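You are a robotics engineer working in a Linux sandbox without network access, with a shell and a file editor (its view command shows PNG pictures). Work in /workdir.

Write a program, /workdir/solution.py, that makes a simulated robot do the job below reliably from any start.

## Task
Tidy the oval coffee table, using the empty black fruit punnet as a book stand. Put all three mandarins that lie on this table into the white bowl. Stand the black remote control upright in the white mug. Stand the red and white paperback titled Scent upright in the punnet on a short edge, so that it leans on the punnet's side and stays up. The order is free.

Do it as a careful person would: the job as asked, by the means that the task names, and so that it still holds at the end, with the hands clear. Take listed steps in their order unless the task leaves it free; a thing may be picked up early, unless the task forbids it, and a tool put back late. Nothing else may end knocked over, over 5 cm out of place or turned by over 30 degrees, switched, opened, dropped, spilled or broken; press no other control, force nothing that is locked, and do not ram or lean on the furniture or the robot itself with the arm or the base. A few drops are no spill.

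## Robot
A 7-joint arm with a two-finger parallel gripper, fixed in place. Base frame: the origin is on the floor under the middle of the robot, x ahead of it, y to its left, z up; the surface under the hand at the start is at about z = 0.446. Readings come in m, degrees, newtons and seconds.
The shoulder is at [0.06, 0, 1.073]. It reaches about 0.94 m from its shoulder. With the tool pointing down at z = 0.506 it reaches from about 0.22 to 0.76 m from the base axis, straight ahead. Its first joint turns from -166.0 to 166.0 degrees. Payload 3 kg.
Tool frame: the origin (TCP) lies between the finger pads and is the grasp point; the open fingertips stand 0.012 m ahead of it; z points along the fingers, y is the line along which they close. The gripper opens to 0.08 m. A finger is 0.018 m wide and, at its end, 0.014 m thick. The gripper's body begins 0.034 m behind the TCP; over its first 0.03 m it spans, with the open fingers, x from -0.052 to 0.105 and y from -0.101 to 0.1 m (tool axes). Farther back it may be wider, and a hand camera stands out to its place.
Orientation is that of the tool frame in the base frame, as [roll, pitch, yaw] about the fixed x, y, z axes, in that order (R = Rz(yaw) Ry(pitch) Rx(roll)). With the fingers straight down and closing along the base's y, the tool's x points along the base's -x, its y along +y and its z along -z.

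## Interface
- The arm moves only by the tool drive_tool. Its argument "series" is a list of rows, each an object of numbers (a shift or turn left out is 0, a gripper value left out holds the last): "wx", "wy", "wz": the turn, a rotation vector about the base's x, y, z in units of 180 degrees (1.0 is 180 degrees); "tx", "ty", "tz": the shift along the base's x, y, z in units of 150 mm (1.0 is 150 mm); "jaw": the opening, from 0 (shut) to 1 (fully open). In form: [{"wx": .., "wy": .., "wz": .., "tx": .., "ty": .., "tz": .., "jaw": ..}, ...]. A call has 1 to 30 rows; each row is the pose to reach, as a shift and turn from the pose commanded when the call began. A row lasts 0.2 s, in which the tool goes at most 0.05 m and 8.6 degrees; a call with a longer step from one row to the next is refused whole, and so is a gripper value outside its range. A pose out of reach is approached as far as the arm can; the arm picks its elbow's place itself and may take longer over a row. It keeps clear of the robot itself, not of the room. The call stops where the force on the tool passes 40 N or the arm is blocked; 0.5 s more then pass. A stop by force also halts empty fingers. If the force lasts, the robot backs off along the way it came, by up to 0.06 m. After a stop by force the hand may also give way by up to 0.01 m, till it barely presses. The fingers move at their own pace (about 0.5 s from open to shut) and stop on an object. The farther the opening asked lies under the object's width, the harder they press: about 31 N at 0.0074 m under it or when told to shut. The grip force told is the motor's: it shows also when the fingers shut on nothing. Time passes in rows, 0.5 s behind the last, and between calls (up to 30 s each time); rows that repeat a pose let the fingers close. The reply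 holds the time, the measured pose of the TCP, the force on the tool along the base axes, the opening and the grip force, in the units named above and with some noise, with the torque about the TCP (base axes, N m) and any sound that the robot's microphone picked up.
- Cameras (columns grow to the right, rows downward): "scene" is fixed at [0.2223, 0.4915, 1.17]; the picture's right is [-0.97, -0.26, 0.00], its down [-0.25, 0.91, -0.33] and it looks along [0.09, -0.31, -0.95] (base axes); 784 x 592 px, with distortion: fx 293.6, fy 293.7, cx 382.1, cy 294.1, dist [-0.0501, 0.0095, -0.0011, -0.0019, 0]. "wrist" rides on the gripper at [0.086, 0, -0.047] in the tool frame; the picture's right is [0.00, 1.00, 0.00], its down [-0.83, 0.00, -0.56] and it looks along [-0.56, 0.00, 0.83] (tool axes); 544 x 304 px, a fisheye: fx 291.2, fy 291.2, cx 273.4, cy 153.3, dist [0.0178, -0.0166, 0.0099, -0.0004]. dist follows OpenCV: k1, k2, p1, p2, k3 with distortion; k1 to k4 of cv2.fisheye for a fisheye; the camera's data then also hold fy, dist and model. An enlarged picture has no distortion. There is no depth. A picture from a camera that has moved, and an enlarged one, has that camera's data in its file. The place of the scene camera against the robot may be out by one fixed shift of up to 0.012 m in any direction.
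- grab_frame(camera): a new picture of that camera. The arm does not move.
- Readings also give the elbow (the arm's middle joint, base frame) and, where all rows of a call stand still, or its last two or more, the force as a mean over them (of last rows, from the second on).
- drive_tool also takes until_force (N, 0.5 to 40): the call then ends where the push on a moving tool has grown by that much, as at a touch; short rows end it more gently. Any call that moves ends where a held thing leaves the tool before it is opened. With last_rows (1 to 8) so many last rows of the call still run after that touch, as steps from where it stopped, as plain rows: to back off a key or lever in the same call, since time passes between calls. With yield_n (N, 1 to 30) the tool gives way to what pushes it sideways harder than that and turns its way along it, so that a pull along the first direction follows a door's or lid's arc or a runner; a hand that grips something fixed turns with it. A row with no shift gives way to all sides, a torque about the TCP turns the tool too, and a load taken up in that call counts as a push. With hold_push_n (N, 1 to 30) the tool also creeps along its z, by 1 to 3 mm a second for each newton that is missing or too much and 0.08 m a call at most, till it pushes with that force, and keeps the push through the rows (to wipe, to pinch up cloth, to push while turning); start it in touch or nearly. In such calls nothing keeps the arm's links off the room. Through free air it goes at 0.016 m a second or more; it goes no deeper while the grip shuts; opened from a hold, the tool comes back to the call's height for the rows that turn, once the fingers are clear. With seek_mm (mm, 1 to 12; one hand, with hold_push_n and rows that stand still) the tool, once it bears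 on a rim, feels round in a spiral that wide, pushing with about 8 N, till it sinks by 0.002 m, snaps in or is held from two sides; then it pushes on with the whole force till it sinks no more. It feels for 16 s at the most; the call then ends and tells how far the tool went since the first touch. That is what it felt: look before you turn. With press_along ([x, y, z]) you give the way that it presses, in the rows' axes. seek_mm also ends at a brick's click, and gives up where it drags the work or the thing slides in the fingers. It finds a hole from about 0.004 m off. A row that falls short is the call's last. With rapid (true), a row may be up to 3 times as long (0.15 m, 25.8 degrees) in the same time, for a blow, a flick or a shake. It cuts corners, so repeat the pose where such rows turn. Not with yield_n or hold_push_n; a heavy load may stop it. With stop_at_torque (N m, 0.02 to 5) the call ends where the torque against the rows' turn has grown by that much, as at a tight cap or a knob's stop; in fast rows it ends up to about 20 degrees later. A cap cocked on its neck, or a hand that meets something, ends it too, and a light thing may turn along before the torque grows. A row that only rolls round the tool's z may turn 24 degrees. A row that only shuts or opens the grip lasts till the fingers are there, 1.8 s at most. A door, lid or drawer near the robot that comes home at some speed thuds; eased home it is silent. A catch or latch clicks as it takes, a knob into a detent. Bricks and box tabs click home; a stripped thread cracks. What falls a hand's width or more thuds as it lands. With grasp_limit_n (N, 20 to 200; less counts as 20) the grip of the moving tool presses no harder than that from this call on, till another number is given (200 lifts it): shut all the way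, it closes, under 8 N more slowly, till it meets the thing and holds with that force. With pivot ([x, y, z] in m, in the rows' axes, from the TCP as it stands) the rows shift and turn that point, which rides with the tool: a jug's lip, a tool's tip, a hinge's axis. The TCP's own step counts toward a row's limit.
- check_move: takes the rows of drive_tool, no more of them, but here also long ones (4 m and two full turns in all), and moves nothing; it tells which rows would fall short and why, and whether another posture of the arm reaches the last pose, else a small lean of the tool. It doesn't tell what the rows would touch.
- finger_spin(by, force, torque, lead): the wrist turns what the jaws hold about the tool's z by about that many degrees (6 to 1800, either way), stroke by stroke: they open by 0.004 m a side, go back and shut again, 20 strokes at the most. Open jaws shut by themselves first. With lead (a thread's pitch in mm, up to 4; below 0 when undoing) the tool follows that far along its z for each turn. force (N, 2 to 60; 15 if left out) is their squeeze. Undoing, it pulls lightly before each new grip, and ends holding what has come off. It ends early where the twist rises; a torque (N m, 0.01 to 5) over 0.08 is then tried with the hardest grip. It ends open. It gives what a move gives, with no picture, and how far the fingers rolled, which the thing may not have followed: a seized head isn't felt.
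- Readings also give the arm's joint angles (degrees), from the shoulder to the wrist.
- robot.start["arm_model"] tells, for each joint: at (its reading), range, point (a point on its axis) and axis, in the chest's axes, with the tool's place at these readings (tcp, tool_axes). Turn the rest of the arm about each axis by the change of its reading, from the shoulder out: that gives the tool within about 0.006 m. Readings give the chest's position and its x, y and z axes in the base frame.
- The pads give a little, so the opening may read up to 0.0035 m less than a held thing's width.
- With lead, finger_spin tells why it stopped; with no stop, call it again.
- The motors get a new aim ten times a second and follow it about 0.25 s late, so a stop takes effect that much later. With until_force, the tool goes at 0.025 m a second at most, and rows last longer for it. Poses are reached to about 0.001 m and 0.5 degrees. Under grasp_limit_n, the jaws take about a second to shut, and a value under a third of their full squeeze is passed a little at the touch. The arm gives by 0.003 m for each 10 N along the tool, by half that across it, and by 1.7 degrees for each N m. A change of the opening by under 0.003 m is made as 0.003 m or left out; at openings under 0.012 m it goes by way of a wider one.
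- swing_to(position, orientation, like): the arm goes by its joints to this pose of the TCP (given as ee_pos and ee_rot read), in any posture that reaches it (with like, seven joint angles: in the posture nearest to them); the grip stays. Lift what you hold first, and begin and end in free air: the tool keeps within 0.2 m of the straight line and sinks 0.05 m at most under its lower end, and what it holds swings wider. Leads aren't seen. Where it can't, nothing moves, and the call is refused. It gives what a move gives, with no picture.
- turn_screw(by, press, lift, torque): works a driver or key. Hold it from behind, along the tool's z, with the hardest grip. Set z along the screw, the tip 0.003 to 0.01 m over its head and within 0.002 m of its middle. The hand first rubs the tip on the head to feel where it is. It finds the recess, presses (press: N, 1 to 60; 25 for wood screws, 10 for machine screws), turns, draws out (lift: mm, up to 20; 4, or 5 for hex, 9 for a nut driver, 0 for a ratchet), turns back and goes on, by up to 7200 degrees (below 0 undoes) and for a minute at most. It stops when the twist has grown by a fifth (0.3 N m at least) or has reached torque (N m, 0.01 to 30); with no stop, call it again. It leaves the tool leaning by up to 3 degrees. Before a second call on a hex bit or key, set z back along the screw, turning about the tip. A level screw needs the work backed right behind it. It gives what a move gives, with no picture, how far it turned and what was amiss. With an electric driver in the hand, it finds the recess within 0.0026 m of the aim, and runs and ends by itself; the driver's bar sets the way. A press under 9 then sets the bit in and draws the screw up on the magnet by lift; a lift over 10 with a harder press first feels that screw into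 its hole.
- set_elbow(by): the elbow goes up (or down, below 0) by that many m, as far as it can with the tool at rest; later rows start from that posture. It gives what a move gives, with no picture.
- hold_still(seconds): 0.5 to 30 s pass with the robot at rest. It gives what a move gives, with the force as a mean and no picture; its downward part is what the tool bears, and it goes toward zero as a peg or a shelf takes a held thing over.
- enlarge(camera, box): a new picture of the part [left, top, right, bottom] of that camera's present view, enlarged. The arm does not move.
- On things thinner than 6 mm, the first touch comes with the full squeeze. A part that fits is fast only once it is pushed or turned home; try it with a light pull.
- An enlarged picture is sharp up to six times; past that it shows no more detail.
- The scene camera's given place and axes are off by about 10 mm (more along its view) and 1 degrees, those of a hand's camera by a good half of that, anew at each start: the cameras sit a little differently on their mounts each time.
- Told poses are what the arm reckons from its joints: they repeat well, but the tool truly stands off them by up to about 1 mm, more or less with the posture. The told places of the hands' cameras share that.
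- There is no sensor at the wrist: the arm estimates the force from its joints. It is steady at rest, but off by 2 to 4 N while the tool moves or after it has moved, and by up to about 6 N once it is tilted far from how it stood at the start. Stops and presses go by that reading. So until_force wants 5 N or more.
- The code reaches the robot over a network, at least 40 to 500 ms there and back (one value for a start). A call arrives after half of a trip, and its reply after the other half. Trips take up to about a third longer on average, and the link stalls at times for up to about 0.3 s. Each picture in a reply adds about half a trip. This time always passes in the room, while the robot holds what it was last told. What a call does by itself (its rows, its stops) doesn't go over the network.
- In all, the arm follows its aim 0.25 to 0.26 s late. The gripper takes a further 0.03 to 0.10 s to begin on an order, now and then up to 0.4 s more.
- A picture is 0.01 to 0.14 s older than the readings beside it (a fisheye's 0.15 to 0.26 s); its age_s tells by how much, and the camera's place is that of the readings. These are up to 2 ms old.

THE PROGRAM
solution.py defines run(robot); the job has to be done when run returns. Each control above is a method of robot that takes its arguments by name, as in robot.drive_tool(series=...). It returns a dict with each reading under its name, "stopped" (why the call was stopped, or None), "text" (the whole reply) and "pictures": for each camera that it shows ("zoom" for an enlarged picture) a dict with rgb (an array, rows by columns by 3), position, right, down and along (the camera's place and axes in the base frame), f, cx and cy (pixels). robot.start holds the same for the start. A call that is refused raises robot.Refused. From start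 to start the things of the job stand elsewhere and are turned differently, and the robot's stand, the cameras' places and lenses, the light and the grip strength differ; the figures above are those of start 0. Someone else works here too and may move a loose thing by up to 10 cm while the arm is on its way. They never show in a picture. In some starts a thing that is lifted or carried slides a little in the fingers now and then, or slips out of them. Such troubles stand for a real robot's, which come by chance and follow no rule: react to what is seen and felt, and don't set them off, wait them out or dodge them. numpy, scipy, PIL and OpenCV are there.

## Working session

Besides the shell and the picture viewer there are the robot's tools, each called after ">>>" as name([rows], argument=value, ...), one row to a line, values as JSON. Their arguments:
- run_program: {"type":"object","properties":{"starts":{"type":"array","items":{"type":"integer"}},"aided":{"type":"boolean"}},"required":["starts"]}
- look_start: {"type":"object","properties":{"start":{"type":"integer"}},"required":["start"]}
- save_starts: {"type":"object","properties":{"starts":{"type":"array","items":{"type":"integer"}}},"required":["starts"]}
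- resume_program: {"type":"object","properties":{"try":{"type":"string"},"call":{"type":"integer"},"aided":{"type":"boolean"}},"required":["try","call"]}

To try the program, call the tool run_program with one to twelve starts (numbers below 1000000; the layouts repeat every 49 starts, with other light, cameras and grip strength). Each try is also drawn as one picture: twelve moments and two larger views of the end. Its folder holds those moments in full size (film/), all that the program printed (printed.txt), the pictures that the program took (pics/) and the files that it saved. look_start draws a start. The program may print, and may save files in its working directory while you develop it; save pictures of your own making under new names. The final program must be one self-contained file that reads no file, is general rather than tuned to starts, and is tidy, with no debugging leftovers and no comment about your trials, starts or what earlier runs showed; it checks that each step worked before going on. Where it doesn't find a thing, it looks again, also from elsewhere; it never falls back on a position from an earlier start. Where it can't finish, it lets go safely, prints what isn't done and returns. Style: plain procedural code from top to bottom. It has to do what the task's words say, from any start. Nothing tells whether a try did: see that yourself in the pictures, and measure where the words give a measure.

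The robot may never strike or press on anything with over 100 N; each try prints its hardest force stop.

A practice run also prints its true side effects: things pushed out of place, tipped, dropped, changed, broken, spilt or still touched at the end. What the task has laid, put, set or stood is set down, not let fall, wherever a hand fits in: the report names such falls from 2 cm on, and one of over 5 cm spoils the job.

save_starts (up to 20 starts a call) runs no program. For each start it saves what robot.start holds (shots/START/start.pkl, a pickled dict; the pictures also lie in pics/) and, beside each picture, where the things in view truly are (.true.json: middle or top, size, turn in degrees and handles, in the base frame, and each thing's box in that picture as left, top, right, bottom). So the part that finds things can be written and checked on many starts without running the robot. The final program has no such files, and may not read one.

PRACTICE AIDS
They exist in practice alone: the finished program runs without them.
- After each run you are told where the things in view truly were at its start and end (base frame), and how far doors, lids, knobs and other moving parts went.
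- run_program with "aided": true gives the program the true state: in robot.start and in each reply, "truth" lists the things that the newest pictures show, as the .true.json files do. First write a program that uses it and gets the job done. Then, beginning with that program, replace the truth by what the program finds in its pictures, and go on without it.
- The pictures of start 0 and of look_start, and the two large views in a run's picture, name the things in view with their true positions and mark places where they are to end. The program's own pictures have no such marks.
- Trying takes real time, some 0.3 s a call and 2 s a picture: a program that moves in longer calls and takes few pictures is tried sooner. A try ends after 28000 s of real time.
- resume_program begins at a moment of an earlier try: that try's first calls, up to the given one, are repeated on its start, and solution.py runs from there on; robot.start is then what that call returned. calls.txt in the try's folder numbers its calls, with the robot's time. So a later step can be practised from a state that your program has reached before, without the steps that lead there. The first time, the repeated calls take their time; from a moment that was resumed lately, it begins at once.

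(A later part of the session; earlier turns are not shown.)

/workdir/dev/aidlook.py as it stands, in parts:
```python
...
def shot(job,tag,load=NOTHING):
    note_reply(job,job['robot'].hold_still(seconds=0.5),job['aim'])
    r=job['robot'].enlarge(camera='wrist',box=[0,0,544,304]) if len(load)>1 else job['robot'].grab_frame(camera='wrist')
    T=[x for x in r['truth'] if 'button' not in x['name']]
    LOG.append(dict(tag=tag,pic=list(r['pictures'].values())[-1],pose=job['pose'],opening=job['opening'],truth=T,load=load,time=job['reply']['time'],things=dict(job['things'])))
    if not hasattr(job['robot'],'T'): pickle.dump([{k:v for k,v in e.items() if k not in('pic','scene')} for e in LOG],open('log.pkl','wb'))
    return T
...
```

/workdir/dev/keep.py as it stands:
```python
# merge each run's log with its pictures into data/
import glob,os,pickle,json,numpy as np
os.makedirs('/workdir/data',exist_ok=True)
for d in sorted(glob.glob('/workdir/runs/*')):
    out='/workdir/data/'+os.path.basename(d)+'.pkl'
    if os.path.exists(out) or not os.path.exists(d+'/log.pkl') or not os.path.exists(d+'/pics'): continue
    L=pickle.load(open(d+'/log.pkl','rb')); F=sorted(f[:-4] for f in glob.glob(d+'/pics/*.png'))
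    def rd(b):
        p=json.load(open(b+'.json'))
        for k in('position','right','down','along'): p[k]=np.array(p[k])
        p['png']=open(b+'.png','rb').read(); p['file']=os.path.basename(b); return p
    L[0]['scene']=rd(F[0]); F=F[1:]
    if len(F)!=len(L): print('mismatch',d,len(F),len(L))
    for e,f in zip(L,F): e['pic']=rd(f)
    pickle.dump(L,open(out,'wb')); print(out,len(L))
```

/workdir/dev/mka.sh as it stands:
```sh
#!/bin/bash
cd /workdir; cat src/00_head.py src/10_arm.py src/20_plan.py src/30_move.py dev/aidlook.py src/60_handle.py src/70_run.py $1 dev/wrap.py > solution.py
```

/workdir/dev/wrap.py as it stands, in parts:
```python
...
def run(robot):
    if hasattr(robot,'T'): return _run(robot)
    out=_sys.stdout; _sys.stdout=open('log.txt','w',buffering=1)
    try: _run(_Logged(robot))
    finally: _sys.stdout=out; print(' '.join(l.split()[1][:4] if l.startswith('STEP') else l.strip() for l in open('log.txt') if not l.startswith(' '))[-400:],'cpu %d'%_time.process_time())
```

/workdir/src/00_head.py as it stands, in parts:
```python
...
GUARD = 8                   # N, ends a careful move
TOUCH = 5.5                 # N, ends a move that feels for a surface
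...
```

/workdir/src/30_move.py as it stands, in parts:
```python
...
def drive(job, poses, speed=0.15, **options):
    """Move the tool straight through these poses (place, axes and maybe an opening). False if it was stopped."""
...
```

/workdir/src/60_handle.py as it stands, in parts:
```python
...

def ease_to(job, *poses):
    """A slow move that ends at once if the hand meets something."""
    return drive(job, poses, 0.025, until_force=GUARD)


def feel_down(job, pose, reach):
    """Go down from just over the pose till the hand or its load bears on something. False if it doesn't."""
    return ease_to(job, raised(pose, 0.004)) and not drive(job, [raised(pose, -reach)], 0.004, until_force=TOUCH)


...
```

```bash
cd /workdir; sed -i "s/if not hasattr(job\['robot'\],'T')/if type(job['robot']).__name__!='Dry'/; s/if hasattr(robot,'T')/if type(robot).__name__=='Dry'/; /if n=='T': raise/d" dev/wrap.py dev/aidlook.py; bash dev/mka.sh; grep -v "LEFT \[\] \[\]" /tmp/dall.txt; wc -l /tmp/dall.txt; awk '$2>276 && $2<335' runs/019_start24/calls.txt | tr '\n' ';'; cat dev/show.py; ls runs/019_start24/pics | grep png | tail -8
```

```text
0 /tmp/dall.txt
161 276.7 s hold_still;162 277.0 s grab_frame;163 280.3 s drive_tool;164 282.4 s swing_to;165 285.1 s swing_to;166 286.3 s hold_still;167 286.7 s grab_frame;168 288.0 s drive_tool;169 288.9 s drive_tool;170 290.4 s drive_tool;171 292.0 s drive_tool;172 293.5 s drive_tool;173 294.7 s drive_tool;174 296.0 s drive_tool;175 297.9 s swing_to;176 300.0 s swing_to;177 301.2 s hold_still;178 301.4 s grab_frame;179 304.0 s swing_to;180 305.3 s hold_still;181 305.5 s grab_frame;182 308.6 s drive_tool;183 310.9 s swing_to;184 312.9 s swing_to;185 314.2 s hold_still;186 314.4 s grab_frame;187 315.7 s drive_tool;188 316.7 s drive_tool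;189 318.4 s drive_tool;190 320.0 s drive_tool;191 321.5 s drive_tool;192 322.7 s drive_tool;193 324.0 s drive_tool;194 326.1 s swing_to;195 328.1 s swing_to;196 329.4 s hold_still;197 329.6 s grab_frame;198 332.1 s swing_to;199 333.4 s hold_still;200 333.6 s grab_frame;import sys,glob; sys.path.insert(0,'/workdir/dev')
from common import *
run=sorted(glob.glob(f'/workdir/runs/{sys.argv[1]}*'))[-1]; sel=sys.argv[2]; n=int(sys.argv[3]); H=int(sys.argv[4]) if len(sys.argv)>4 else 300
fs=sorted(glob.glob(run+'/pics/*.png'))
if ':' in sel: a,b=sel.split(':'); fs=fs[int(a or 0):int(b) if b else None]
else: fs=[f for f in fs if int(f.split('/')[-1].split('_')[0]) in map(int,sel.split(','))]
ims=[]
for f in fs:
    im=cv2.imread(f); im=cv2.resize(im,None,fx=H/im.shape[0],fy=H/im.shape[0],interpolation=cv2.INTER_AREA); im=im[:,max(0,(im.shape[1]-H*4//3)//2):][:,:H*4//3].copy(); cv2.putText(im,f.split('/')[-1][:-4],(4,16),0,0.5,(255,255,255),1); ims.append(im)
cv2.imwrite('/workdir/view/a.jpg',mont(ims,n))
335_wrist.png
338_wrist.png
343_wrist.png
355_wrist.png
358_wrist.png
363_wrist.png
375_wrist.png
378_wrist.png
```

```bash
cd /workdir; python - <<'E'
s=open('src/60_handle.py').read()
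a=s.index('def ease_to'); b=s.index('def feel_down')
s=s[:a]+'''def ease_to(job, *poses):
    """A slow move that ends if the hand meets something. The joints' friction can feign one touch, but not two."""
    return all(any(drive(job, [pose], 0.025, until_force=force) for force in (GUARD, TOUCH)) for pose in poses)


'''+s[b:]
open('src/60_handle.py','w').write(s)
E
cat /tmp/dall.txt | grep -v "LEFT \[\] \[\]"; wc -l /tmp/dall.txt; pgrep -af dry.py | tail -2; bash dev/mka.sh
```

```text
0 /tmp/dall.txt
1942 timeout 200 python /workdir/dev/dry.py -q 41
```

>>> run_program(starts=[24,55,108,164,216,271], aided=true)

```text
start 24: the program ran to its end; ended at 642 s after 336 calls; force stops 0; side effects: none; picture: runs/020_start24/film.png
truly, at the start (base frame, m): mandarin middle [0.753, 0.339, 0.475], turned 119.0 degrees; rice bowl middle [0.59, 0.466, 0.483], turned 20.0 degrees; mandarin middle [0.569, 0.277, 0.475], turned -113.0 degrees; television remote middle [0.46, 0.341, 0.463], turned 136.0 degrees; mug middle [0.37, 0.492, 0.501], turned -37.0 degrees; paperback middle [0.455, 0.121, 0.463], turned -76.0 degrees; fruit punnet middle [0.194, 0.639, 0.541], turned -121.0 degrees; mandarin middle [0.339, 0.23, 0.475], turned 113.0 degrees; tied tulip bunch middle [0.76, 0.03, 0.672], turned -136.0 degrees; bottle cap middle [0.766, 0.231, 0.763], turned 14.0 degrees; flower vase middle [0.738, 0.019, 0.553], turned -136.0 degrees
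truly, at the end (base frame, m): mandarin middle [0.563, 0.451, 0.505], turned 167.0 degrees; rice bowl middle [0.589, 0.466, 0.483], turned 20.0 degrees; mandarin middle [0.599, 0.449, 0.482], turned -41.0 degrees; television remote middle [0.281, 0.276, 0.464], turned 77.0 degrees; mug middle [0.37, 0.492, 0.501], turned -37.0 degrees; paperback middle [0.455, 0.121, 0.463], turned -76.0 degrees; fruit punnet middle [0.194, 0.639, 0.541], turned -121.0 degrees; mandarin middle [0.582, 0.489, 0.49], turned 129.0 degrees; bottle cap middle [0.766, 0.231, 0.763], turned 14.0 degrees; tied tulip bunch middle [0.76, 0.03, 0.672], turned -136.0 degrees; wine bottle middle [0.766, 0.231, 0.611], turned 14.0 degrees
truly, parts that move: remote channel down button slides from 0 (shut) to 2 (open) mm: -0 at the start, -0 to -0 on the way, -0 at the end; remote channel up button slides from 0 (shut) to 2 (open) mm: -0 at the start, -0 to -0 on the way, -0 at the end; remote volume down button slides from 0 (shut) to 2 (open) mm: -0 at the start, -0 to -0 on the way, -0 at the end; remote volume up button slides from 0 (shut) to 2 (open) mm: -0 at the start, -0 to -0 on the way, -0 at the end; remote power button slides from 0 (shut) to 2 (open) mm: -0 at the start, -0 to -0 on the way, -0 at the end; remote mute button slides from 0 (shut) to 2 (open) mm: -0 at the start, -0 to -0 on the way, -0 at the end
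mand mand mand mand hook rake mand hook rake mand remo remo remo remo remo remo remo remo remo LEFT ['remote_to_mug', 'book_to_punnet'] [] cpu 66

start 55: the program ran to its end; ended at 495 s after 248 calls; force stops 0; side effects: mandarin was let fall 2 cm into its place; picture: runs/020_start55/film.png
truly, at the start (base frame, m): mandarin middle [0.658, 0.036, 0.468], turned 143.0 degrees; rice bowl middle [0.781, 0.135, 0.476], turned -87.0 degrees; mandarin middle [0.556, 0.215, 0.468], turned -141.0 degrees; television remote middle [0.528, 0.382, 0.456], turned 78.0 degrees; mug middle [0.722, 0.351, 0.494], turned -162.0 degrees; paperback middle [0.49, 0.058, 0.456], turned -149.0 degrees; fruit punnet middle [0.603, 0.589, 0.534], turned -168.0 degrees; mandarin middle [0.466, 0.233, 0.468], turned -103.0 degrees
truly, at the end (base frame, m): mandarin middle [0.761, 0.124, 0.475], turned 118.0 degrees; rice bowl middle [0.771, 0.137, 0.476], turned -78.0 degrees; mandarin middle [0.786, 0.156, 0.485], turned 99.0 degrees; television remote middle [0.736, 0.356, 0.536], turned -15.0 degrees; mug middle [0.722, 0.351, 0.494], turned -162.0 degrees; paperback middle [0.614, 0.537, 0.587], turned -78.0 degrees; fruit punnet middle [0.603, 0.589, 0.534], turned -168.0 degrees; mandarin middle [0.748, 0.157, 0.501], turned -133.0 degrees; bottle cap middle [0.692, -0.108, 0.756], turned -34.0 degrees; tied tulip bunch middle [0.54, -0.24, 0.665], turned 176.0 degrees; wine bottle middle [0.692, -0.108, 0.604], turned -34.0 degrees
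truly, parts that move: remote channel down button slides from 0 (shut) to 2 (open) mm: -0 at the start, -0 to -0 on the way, -0 at the end; remote volume down button slides from 0 (shut) to 2 (open) mm: -0 at the start, -0 to -0 on the way, -0 at the end; remote channel up button slides from 0 (shut) to 2 (open) mm: -0 at the start, -0 to -0 on the way, -0 at the end; remote volume up button slides from 0 (shut) to 2 (open) mm: -0 at the start, -0 to -0 on the way, -0 at the end; remote mute button slides from 0 (shut) to 2 (open) mm: -0 at the start, -0 to -0 on the way, -0 at the end; remote power button slides from 0 (shut) to 2 (open) mm: -0 at the start, -0 to -0 on the way, -0 at the end
pull mand mand mand push remo remo book book LEFT [] [] cpu 31

start 108: the program ran to its end; ended at 387 s after 212 calls; force stops 0; side effects: none; picture: runs/020_start108/film.png
truly, at the start (base frame, m): mandarin middle [0.646, 0.038, 0.469], turned 161.0 degrees; rice bowl middle [0.685, 0.19, 0.477], turned 175.0 degrees; mandarin middle [0.775, 0.082, 0.469], turned -144.0 degrees; television remote middle [0.465, 0.338, 0.458], turned -177.0 degrees; mug middle [0.723, 0.356, 0.495], turned 81.0 degrees; paperback middle [0.375, 0.14, 0.457], turned 155.0 degrees; fruit punnet middle [0.555, 0.621, 0.535], turned -170.0 degrees; mandarin middle [0.355, 0.381, 0.469], turned -71.0 degrees; bottle cap middle [0.623, -0.078, 0.758], turned -35.0 degrees; remote power button middle [0.48, 0.274, 0.468], slid to -0.0 (shut 0.0, open 0.002); remote mute button middle [0.458, 0.273, 0.468], slid to -0.0 (shut 0.0, open 0.002); remote volume up button middle [0.478, 0.31, 0.468], slid to -0.0 (shut 0.0, open 0.002); remote channel up button middle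 [0.456, 0.309, 0.468], slid to -0.0 (shut 0.0, open 0.002); remote volume down button middle [0.476, 0.334, 0.468], slid to -0.0 (shut 0.0, open 0.002); remote channel down button middle [0.454, 0.333, 0.468], slid to -0.0 (shut 0.0, open 0.002); wine bottle middle [0.623, -0.078, 0.606], turned -35.0 degrees
truly, at the end (base frame, m): mandarin middle [0.685, 0.174, 0.475], turned -162.0 degrees; rice bowl middle [0.685, 0.19, 0.477], turned 174.0 degrees; mandarin middle [0.655, 0.197, 0.497], turned 100.0 degrees; television remote middle [0.721, 0.341, 0.537], turned -90.0 degrees; mug middle [0.723, 0.356, 0.495], turned 81.0 degrees; paperback middle [0.565, 0.569, 0.588], turned -80.0 degrees; fruit punnet middle [0.556, 0.621, 0.535], turned -170.0 degrees; mandarin middle [0.694, 0.215, 0.487], turned -27.0 degrees; bottle cap middle [0.623, -0.078, 0.758], turned -35.0 degrees; tied tulip bunch middle [0.468, -0.205, 0.666], turned 175.0 degrees; wine bottle middle [0.623, -0.078, 0.606], turned -35.0 degrees
truly, parts that move: remote power button slides from 0 (shut) to 2 (open) mm: -0 at the start, -0 to -0 on the way, -0 at the end; remote mute button slides from 0 (shut) to 2 (open) mm: -0 at the start, -0 to -0 on the way, -0 at the end; remote volume up button slides from 0 (shut) to 2 (open) mm: -0 at the start, -0 to -0 on the way, -0 at the end; remote channel up button slides from 0 (shut) to 2 (open) mm: -0 at the start, -0 to -0 on the way, -0 at the end; remote volume down button slides from 0 (shut) to 2 (open) mm: -0 at the start, -0 to -0 on the way, -0 at the end; remote channel down button slides from 0 (shut) to 2 (open) mm: -0 at the start, -0 to -0 on the way, -0 at the end
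mand mand mand mand mand hook mand remo book book LEFT [] [] cpu 29

start 164: the program ran to its end; ended at 277 s after 168 calls; force stops 0; side effects: none; picture: runs/020_start164/film.png
truly, at the start (base frame, m): mandarin middle [0.421, 0.394, 0.476], turned 96.0 degrees; rice bowl middle [0.566, 0.487, 0.484], turned 80.0 degrees; mandarin middle [0.666, 0.397, 0.476], turned -22.0 degrees; television remote middle [0.25, 0.443, 0.465], turned -34.0 degrees; mug middle [0.407, 0.564, 0.502], turned -138.0 degrees; paperback middle [0.362, 0.15, 0.464], turned 158.0 degrees; fruit punnet middle [0.159, 0.689, 0.542], turned -125.0 degrees; mandarin middle [0.13, 0.378, 0.476], turned 140.0 degrees; bottle cap middle [0.698, 0.239, 0.765], turned 9.0 degrees; tied tulip bunch middle [0.677, 0.039, 0.673], turned -141.0 degrees
truly, at the end (base frame, m): mandarin middle [0.547, 0.491, 0.482], turned 137.0 degrees; rice bowl middle [0.565, 0.485, 0.484], turned 77.0 degrees; mandarin middle [0.559, 0.456, 0.508], turned -36.0 degrees; television remote middle [0.418, 0.574, 0.544], turned 15.0 degrees; mug middle [0.407, 0.564, 0.502], turned -138.0 degrees; paperback middle [0.344, 0.061, 0.464], turned 178.0 degrees; fruit punnet middle [0.159, 0.689, 0.542], turned -125.0 degrees; mandarin middle [0.588, 0.483, 0.49], turned 43.0 degrees; remote power button middle [0.41, 0.561, 0.608], slid to -0.0 (shut 0.0, open 0.002); remote mute button middle [0.432, 0.566, 0.608], slid to -0.0 (shut 0.0, open 0.002); remote volume up button middle [0.41, 0.561, 0.572], slid to -0.0 (shut 0.0, open 0.002); remote channel up button middle [0.432, 0.566, 0.572], slid to -0.0 (shut 0.0, open 0.002)
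truly, parts that move: remote mute button slides from 0 (shut) to 2 (open) mm: -0 at the start, -0 to -0 on the way, -0 at the end; remote power button slides from 0 (shut) to 2 (open) mm: -0 at the start, -0 to -0 on the way, -0 at the end; remote channel up button slides from 0 (shut) to 2 (open) mm: -0 at the start, -0 to -0 on the way, -0 at the end; remote volume up button slides from 0 (shut) to 2 (open) mm: -0 at the start, -0 to -0 on the way, -0 at the end; remote channel down button slides from 0 (shut) to 2 (open) mm: -0 at the start, -0 to -0 on the way, -0 at the end; remote volume down button slides from 0 (shut) to 2 (open) mm: -0 at the start, -0 to -0 on the way, -0 at the end
mand mand mand mand mand hook mand remo book book LEFT ['book_to_punnet'] [] cpu 31

start 216: the program ran to its end; ended at 367 s after 240 calls; force stops 0; side effects: rice bowl was pushed out of place; picture: runs/020_start216/film.png
truly, at the start (base frame, m): mandarin middle [0.397, 0.433, 0.464], turned -50.0 degrees; rice bowl middle [0.602, 0.511, 0.472], turned 37.0 degrees; mandarin middle [0.538, 0.361, 0.464], turned 71.0 degrees; television remote middle [0.321, 0.559, 0.453], turned 61.0 degrees; mug middle [0.392, 0.661, 0.49], turned -45.0 degrees; paperback middle [0.437, 0.241, 0.452], turned 47.0 degrees; fruit punnet middle [0.072, 0.671, 0.53], turned -116.0 degrees; mandarin middle [0.113, 0.417, 0.464], turned 11.0 degrees; tied tulip bunch middle [0.685, 0.11, 0.661], turned -132.0 degrees; bottle cap middle [0.675, 0.311, 0.753], turned 18.0 degrees; wine bottle middle [0.675, 0.311, 0.601], turned 18.0 degrees; flower vase middle [0.664, 0.098, 0.542], turned -132.0 degrees
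truly, at the end (base frame, m): mandarin middle [0.628, 0.44, 0.477], turned 152.0 degrees; rice bowl middle [0.622, 0.462, 0.472], turned 38.0 degrees; mandarin middle [0.618, 0.48, 0.471], turned 70.0 degrees; television remote middle [0.381, 0.672, 0.532], turned -45.0 degrees; mug middle [0.392, 0.661, 0.49], turned -45.0 degrees; paperback middle [0.119, 0.647, 0.583], turned 154.0 degrees; fruit punnet middle [0.072, 0.672, 0.53], turned -116.0 degrees; mandarin middle [0.591, 0.456, 0.495], turned 126.0 degrees; bottle cap middle [0.675, 0.311, 0.753], turned 18.0 degrees; tied tulip bunch middle [0.685, 0.11, 0.661], turned -132.0 degrees; wine bottle middle [0.675, 0.311, 0.601], turned 18.0 degrees
truly, parts that move: remote channel down button slides from 0 (shut) to 2 (open) mm: -0 at the start, -0 to -0 on the way, -0 at the end; remote channel up button slides from 0 (shut) to 2 (open) mm: -0 at the start, -0 to -0 on the way, -0 at the end; remote volume down button slides from 0 (shut) to 2 (open) mm: -0 at the start, -0 to -0 on the way, -0 at the end; remote volume up button slides from 0 (shut) to 2 (open) mm: -0 at the start, -0 to -0 on the way, -0 at the end; remote mute button slides from 0 (shut) to 2 (open) mm: -0 at the start, -0 to -0 on the way, -0 at the end; remote power button slides from 0 (shut) to 2 (open) mm: -0 at the start, -0 to -0 on the way, -0 at the end
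pull mand mand mand mand push remo push book push book push LEFT ['push_bowl_back'] [] cpu 35

start 271: the program ran to its end; ended at 621 s after 382 calls; force stops 0; side effects: none; picture: runs/020_start271/film.png
truly, at the start (base frame, m): mandarin middle [0.509, 0.271, 0.465], turned 179.0 degrees; rice bowl middle [0.593, 0.417, 0.473], turned -56.0 degrees; mandarin middle [0.739, 0.355, 0.465], turned -170.0 degrees; television remote middle [0.285, 0.227, 0.453], turned 60.0 degrees; mug middle [0.419, 0.545, 0.491], turned 139.0 degrees; paperback middle [0.563, 0.062, 0.453], turned -126.0 degrees; fruit punnet middle [0.158, 0.522, 0.531], turned -117.0 degrees; mandarin middle [0.315, 0.045, 0.465], turned 27.0 degrees; tied tulip bunch middle [0.768, -0.042, 0.661], turned -132.0 degrees; bottle cap middle [0.759, 0.158, 0.753], turned 18.0 degrees; flower vase middle [0.747, -0.055, 0.542], turned -132.0 degrees; wine bottle middle [0.759, 0.158, 0.601], turned 18.0 degrees
truly, at the end (base frame, m): mandarin middle [0.577, 0.427, 0.471], turned 151.0 degrees; rice bowl middle [0.593, 0.418, 0.473], turned -57.0 degrees; mandarin middle [0.739, 0.355, 0.465], turned -170.0 degrees; television remote middle [0.287, 0.223, 0.453], turned 59.0 degrees; mug middle [0.419, 0.545, 0.491], turned 139.0 degrees; paperback middle [0.563, 0.062, 0.453], turned -126.0 degrees; fruit punnet middle [0.158, 0.522, 0.531], turned -117.0 degrees; mandarin middle [0.609, 0.399, 0.481], turned 9.0 degrees; bottle cap middle [0.759, 0.158, 0.753], turned 18.0 degrees; tied tulip bunch middle [0.768, -0.042, 0.661], turned -132.0 degrees; wine bottle middle [0.759, 0.158, 0.601], turned 18.0 degrees
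truly, parts that move: remote channel down button slides from 0 (shut) to 2 (open) mm: -0 at the start, -0 to -0 on the way, -0 at the end; remote channel up button slides from 0 (shut) to 2 (open) mm: -0 at the start, -0 to -0 on the way, -0 at the end; remote mute button slides from 0 (shut) to 2 (open) mm: -0 at the start, -0 to -0 on the way, -0 at the end; remote volume down button slides from 0 (shut) to 2 (open) mm: -0 at the start, -0 to -0 on the way, -0 at the end; remote volume up button slides from 0 (shut) to 2 (open) mm: -0 at the start, -0 to -0 on the way, -0 at the end; remote power button slides from 0 (shut) to 2 (open) mm: -0 at the start, -0 to -0 on the way, -0 at the end
mand mand mand mand mand hook rake mand hook rake mand hook rake mand hook rake mand hook rake mand hook rake mand hook rake mand hook rake mand hook rake mand hook rake mand hook rake mand hook rake LEFT ['mandarin_to_bowl', 'hook_mandarin', 'rake_mandarin', 'remote_to_mug', 'book_to_punnet'] ['mandarin 1'] cpu 122
```

```bash
cd /workdir; python dev/keep.py; cat /tmp/dall.txt | grep -v "LEFT \[\] \[\]"; cat > dev/lg.sh <<'E'
#!/bin/bash
# lg.sh RUN PATTERN NTH LINES
f=$(ls -d /workdir/runs/*$1* | tail -1)/log.txt; n=$(grep -n "$2" $f | sed -n "${3}p" | cut -d: -f1)
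sed -n "$n,+$4p" $f | sed -e "s/stopped in row/row/; s/the push on the tool grew/push/; s/(the readings.*//; s/, /,/g; s/  */ /g; s/np.float64//g" | cut -c1-${5:-170}
E
bash dev/lg.sh 020_start24 "STEP remote" 1 16; echo; bash dev/lg.sh 020_start164 "STEP book" 1 30 | grep -v "#"; echo; bash dev/lg.sh 020_start271 "STEP rake" 1 22
```

```text
/workdir/data/020_start108.pkl 35
/workdir/data/020_start164.pkl 31
/workdir/data/020_start216.pkl 39
/workdir/data/020_start24.pkl 55
/workdir/data/020_start271.pkl 53
/workdir/data/020_start55.pkl 41
25 36s T258 pulll mandl 14 mandl 14 mandl 8 pushk pushk remog pushk bookt pushk bookt pushk LEFT ['push_bowl_back'] []
26 98s T409 mandl mandl 14 mandl mandl 12 mandl hookn raken mandl hookn raken mandl hookn raken mandl hookn raken mandl hookn raken mandl hookn raken mandl hookn raken mandl hookn raken mandl hookn raken mandl hookn raken mandl ho
42 194s T306 pulll remog pulll pulll mandl 14 mandl 6 mandl 10 pushk pushk remog pushk bookt pushk bookt pushk LEFT ['push_bowl_back'] []
STEP remote_to_mug [] 338.5
 #165 drive 342.6 2 [0.6189,0.2209,0.9892] F [-0.8,3.6,0.7] o 0.0658 q [62,39,-49,87,16,89,-34] 
 #166 swing 345.0 0 [0.501,0.3238,0.7789] F [-1.3,2.9,-0.5] o 0.0658 q [80,50,-31,108,-36,61,-10] 
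 #167 swing 347.3 0 [0.2002,0.2941,0.5653] F [-0.4,0.5,-2.4] o 0.0658 q [100,62,-14,129,-84,34,11] 
 ~ remote remote_ways ('(1,42)','c1.12 slack 0.32 room 0.044 gap 0.018')
 #170 drive 351.1 4 [0.2008,0.2948,0.5636] F [-0.5,0.3,-2.9] o 0.0658 q [99,62,-14,129,-84,34,11] 
 #171 drive 352.3 20 8 [0.2017,0.2943,0.5629] F [-0.7,-0.9,-3.2] o 0.0658 q [99,62,-14,128,-84,34,11] 
 #172 drive 354.1 2 [0.2009,0.2947,0.5631] F [-0.4,-0.6,-3.2] o 0.0 q [99,62,-14,128,-84,34,11] 
 #173 drive 355.8 2 [0.2009,0.2947,0.5631] F [-0.6,-0.7,-3.0] o 0.066 q [99,62,-14,128,-84,34,11] 
 #174 drive 357.6 4 [0.1798,0.2992,0.5831] F [0.2,-1.0,-4.1] o 0.066 q [100,58,-12,132,-81,36,9] 
 #175 drive 359.0 2 [0.1507,0.3059,0.6104] F [-0.9,-1.5,-1.8] o 0.066 q [102,52,-9,135,-76,39,6] 
 #176 drive 360.6 2 [0.151,0.3061,0.6103] F [-0.9,-1.5,-1.8] o 0.08 q [102,52,-9,135,-76,39,6] 
 #177 swing 362.7 0 [0.2881,0.4336,0.7665] F [-1.2,2.4,-2.8] o 0.08 q [79,38,-6,116,-36,63,8] 
 #178 swing 364.9 0 [0.3733,0.4689,0.989] F [-1.7,3.0,0.1] o 0.08 q [58,23,-4,97,6,86,8] 
 #181 swing 370.0 0 [0.618,0.2212,0.9886] F [-1.9,2.1,1.9] o 0.08 q [31,29,-8,88,-5,88,-20] 
 state {'0': [-26,-15,50],'1': [10,-17,27],'2': [-7,23,35]} [('e bowl',[0.589,0.466],20.0,0),('remote',[0.281,0.276],77.0,0),('erback',[0.455,0.121],-76.0,0)]
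STEP remote_to_mug [] 371.4

STEP book_to_punnet [] 232.6
 ~ book shove_ways ('(3.141592653589793,15,0.016)','c1.00 slack 0.28 room 0.061 gap 0.048')
 state {'0': [-18,6,26],'1': [-6,-29,52],'2': [23,-2,34]} [('e bowl',[0.565,0.485],77.0,0),('remote',[0.418,0.574],15.0,90),('erback',[0.344,0.061],178.0,0)]
STEP book_to_punnet [] 276.2
LEFT ['book_to_punnet'] []

STEP rake_mandarin ['mandarin 1'] 115.9
 #83 drive 121.0 2 [0.6117,0.1336,0.9795] F [-1.2,2.4,-3.6] o 0.0655 q [28,22,-11,100,-9,80,-28] 
 #84 swing 122.9 0 [0.6004,0.3032,0.8228] F [-1.3,0.9,1.9] o 0.0655 q [24,36,-1,106,38,50,-44] 
 #85 swing 124.9 0 [0.5574,0.2962,0.6726] F [0.0,1.8,0.4] o 0.0655 q [21,50,10,111,85,19,-59] 
 #86 swing 126.8 0 [0.3313,0.1993,0.5699] F [0.8,1.2,0.7] o 0.0655 q [20,63,18,118,126,-10,-67] 
 ~ remote remote_ways ('(-1,80)','c3.76 slack 0.30 room 0.069 gap 0.046')
 #89 drive 129.5 4 [0.3292,0.201,0.4943] F [0.5,1.0,-1.7] o 0.0655 q [24,75,15,106,127,-7,-69] 
 #90 drive 131.4 7 8 [0.324,0.204,0.4603] F [0.4,0.1,-0.4] o 0.0655 q [26,81,14,101,126,-6,-67] 
 #91 drive 132.6 2 [0.3241,0.204,0.4603] F [-0.1,1.4,2.1] o 0.0437 q [26,81,14,101,126,-6,-67] 
 #92 drive 134.3 5 [0.324,0.2042,0.5208] F [0.1,1.7,-2.1] o 0.0437 q [25,70,14,112,127,-6,-66] 
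 ~ mandarin 1 rake_ways None
 #93 swing 140.2 0 [0.3239,0.2042,0.5207] F [0.1,1.6,-2.1] o 0.0437 q [25,70,14,112,127,-6,-66] 
 #94 drive 141.0 1 [0.3239,0.2042,0.5207] F [0.0,1.6,-2.1] o 0.0437 q [25,70,14,112,127,-6,-66] 
 #95 drive 143.9 12 8 [0.324,0.2038,0.4619] F [-0.5,0.4,-1.3] o 0.0437 q [27,80,13,102,123,-5,-63] 
 #96 drive 145.1 2 [0.324,0.2038,0.462] F [-0.8,0.5,-0.8] o 0.0736 q [27,80,13,102,123,-5,-63] 
 #97 drive 146.4 4 [0.3287,0.2015,0.4923] F [0.4,0.0,-0.7] o 0.0736 q [25,75,14,107,123,-6,-63] 
 #98 drive 147.6 2 [0.3347,0.1974,0.5312] F [-0.4,0.2,-0.8] o 0.0736 q [22,69,16,113,122,-8,-63] 
 #99 drive 148.5 2 [0.3348,0.1974,0.5312] F [-0.3,0.2,-0.8] o 0.0796 q [22,69,16,113,122,-8,-63] 
 #100 swing 150.4 0 [0.4506,0.3837,0.6694] F [-0.3,-0.4,2.3] o 0.0796 q [31,48,11,116,82,22,-41] 
 #101 swing 152.3 0 [0.3871,0.4556,0.8392] F [-1.8,0.9,0.6] o 0.0796 q [39,28,8,118,41,49,-19] 
 #102 swing 154.2 0 [0.3486,0.3652,0.979] F [-0.7,-0.7,-0.8] o 0.0796 q [48,8,4,120,1,78,2] 
 #105 swing 157.6 0 [0.6115,0.1348,0.9787] F [0.0,-0.5,-0.8] o 0.0796 q [26,22,-10,101,-10,80,-28] 
 state {'0': [-16,9,26],'1': [146,-63,20],'2': [16,-19,36]} [('e bowl',[0.593,0.418],-57.0,0),('remote',[0.285,0.226],60.0,0),('erback',[0.563,0.062],-126.0,0)]
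```

```bash
cd /workdir; grep -v "   #" runs/020_start216/log.txt | head -24 | cut -c1-150; grep -v "   #" runs/020_start55/log.txt | sed -n 4,19p | cut -c1-120
```

```text
STEP pull_bowl [np.float64(0.048)] 32.0
  ~ bowl pull_ways_at ('(0, 0, 17, -1, 0.024)', 'c0.97 slack 0.13 room 0.054 gap 0.031')
   state {'0': [-174, -44, 20], '1': [-33, -116, 20], '2': [-458, -60, 20]} [('e bowl', [0.571, 0.477], 31.0, 0), ('remote', [0.321, 0.559], 61.0, 0),
STEP mandarin_to_bowl ['mandarin 1'] 64.0
  ~ mandarin 1 mandarin_ways ('(1, 0.0)', 'c0.32 slack 0.16 room 0.071 gap 0.024')
   in hand mandarin [ 0. -0.  4.] 22 [0.588, 0.647] 0.0432
   in hand mandarin [0. 0. 4.] 34 [0.581, 0.648] 0.0432
  ~ bowl bowl_ways ('(195, np.int64(508))', 'c6.20 slack 0.00 room 0.050 gap 0.017')
   state {'0': [-228, -32, 20], '1': [-14, 1, 26], '2': [-512, -48, 20]} [('e bowl', [0.625, 0.465], 34.0, 0), ('remote', [0.321, 0.559], 61.0, 0), ('
STEP mandarin_to_bowl ['mandarin 0'] 108.9
  ~ mandarin 0 mandarin_ways ('(529, 0.0)', 'c0.00 slack 0.30 room 0.080 gap 0.028')
   state {'0': [-226, -33, 20], '1': [-14, 1, 26], '2': [-512, -48, 20]} [('e bowl', [0.625, 0.465], 34.0, 0), ('remote', [0.321, 0.559], 61.0, 0), ('
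STEP mandarin_to_bowl ['mandarin 0'] 135.8
  ~ mandarin 0 mandarin_ways ('(23, 0.0)', 'c0.00 slack 0.30 room 0.088 gap 0.047')
   in hand mandarin [-1. -0.  3.] 53 [0.538, 0.612] 0.0425
  ~ bowl bowl_ways ('(240, np.int64(272))', 'c7.56 slack 0.15 room 0.076 gap 0.025')
   state {'0': [3, -23, 34], '1': [-6, 16, 27], '2': [-512, -48, 20]} [('e bowl', [0.625, 0.465], 34.0, 0), ('remote', [0.321, 0.559], 61.0, 0), ('erb
STEP mandarin_to_bowl ['mandarin 2'] 182.3
  ~ mandarin 2 mandarin_ways ('(69, 0.0)', 'c0.00 slack 0.34 room 0.075 gap 0.033')
   in hand mandarin [-0.  1.  5.] 64 [0.534, 0.614] 0.041
  ~ bowl bowl_ways ('(195, np.int64(249))', 'c7.37 slack 0.13 room 0.084 gap 0.054')
   state {'0': [6, -22, 33], '1': [-4, 18, 27], '2': [-31, -6, 51]} [('e bowl', [0.622, 0.462], 38.0, 0), ('remote', [0.321, 0.559], 61.0, 0), ('erbac
STEP push_bowl_back [] 221.0
  ~ bowl push_ways None
STEP mandarin_to_bowl ['mandarin 0'] 84.8
  ~ mandarin 0 mandarin_ways ('(70, 0.0)', 'c0.84 slack 0.18 room 0.060 gap 0.016')
   in hand mandarin [0. 1. 4.] 28 [0.59, 0.653] 0.0425
  ~ bowl bowl_ways ('(210, np.int64(24))', 'c4.51 slack 0.11 room 0.054 gap 0.062')
   state {'0': [-14, -6, 26], '1': [-194, 80, 20], '2': [-284, 98, 20]} [('e bowl', [0.75, 0.135], -80.0, 0), ('remote',
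STEP mandarin_to_bowl ['mandarin 1'] 139.0
  ~ mandarin 1 mandarin_ways ('(0, 0.0)', 'c0.00 slack 0.32 room 0.087 gap 0.026')
   in hand mandarin [0. 0. 4.] 18 [0.592, 0.652] 0.0429
  ~ bowl bowl_ways ('(105, np.int64(461))', 'c6.28 slack 0.14 room 0.062 gap 0.079')
   state {'0': [-11, -13, 27], '1': [16, 19, 37], '2': [-284, 97, 20]} [('e bowl', [0.75, 0.136], -80.0, 0), ('remote', 
STEP mandarin_to_bowl ['mandarin 2'] 191.1
  ~ mandarin 2 mandarin_ways ('(506, 0.0)', 'c0.00 slack 0.37 room 0.074 gap 0.044')
   in hand mandarin [ 0. -0.  4.] 16 [0.593, 0.652] 0.0429
  ~ bowl bowl_ways ('(135, np.int64(484))', 'c6.21 slack 0.20 room 0.063 gap 0.074')
   state {'0': [-11, -13, 27], '1': [16, 18, 37], '2': [-22, 22, 54]} [('e bowl', [0.75, 0.136], -81.0, 0), ('remote', [
STEP push_bowl_back [] 239.6
```

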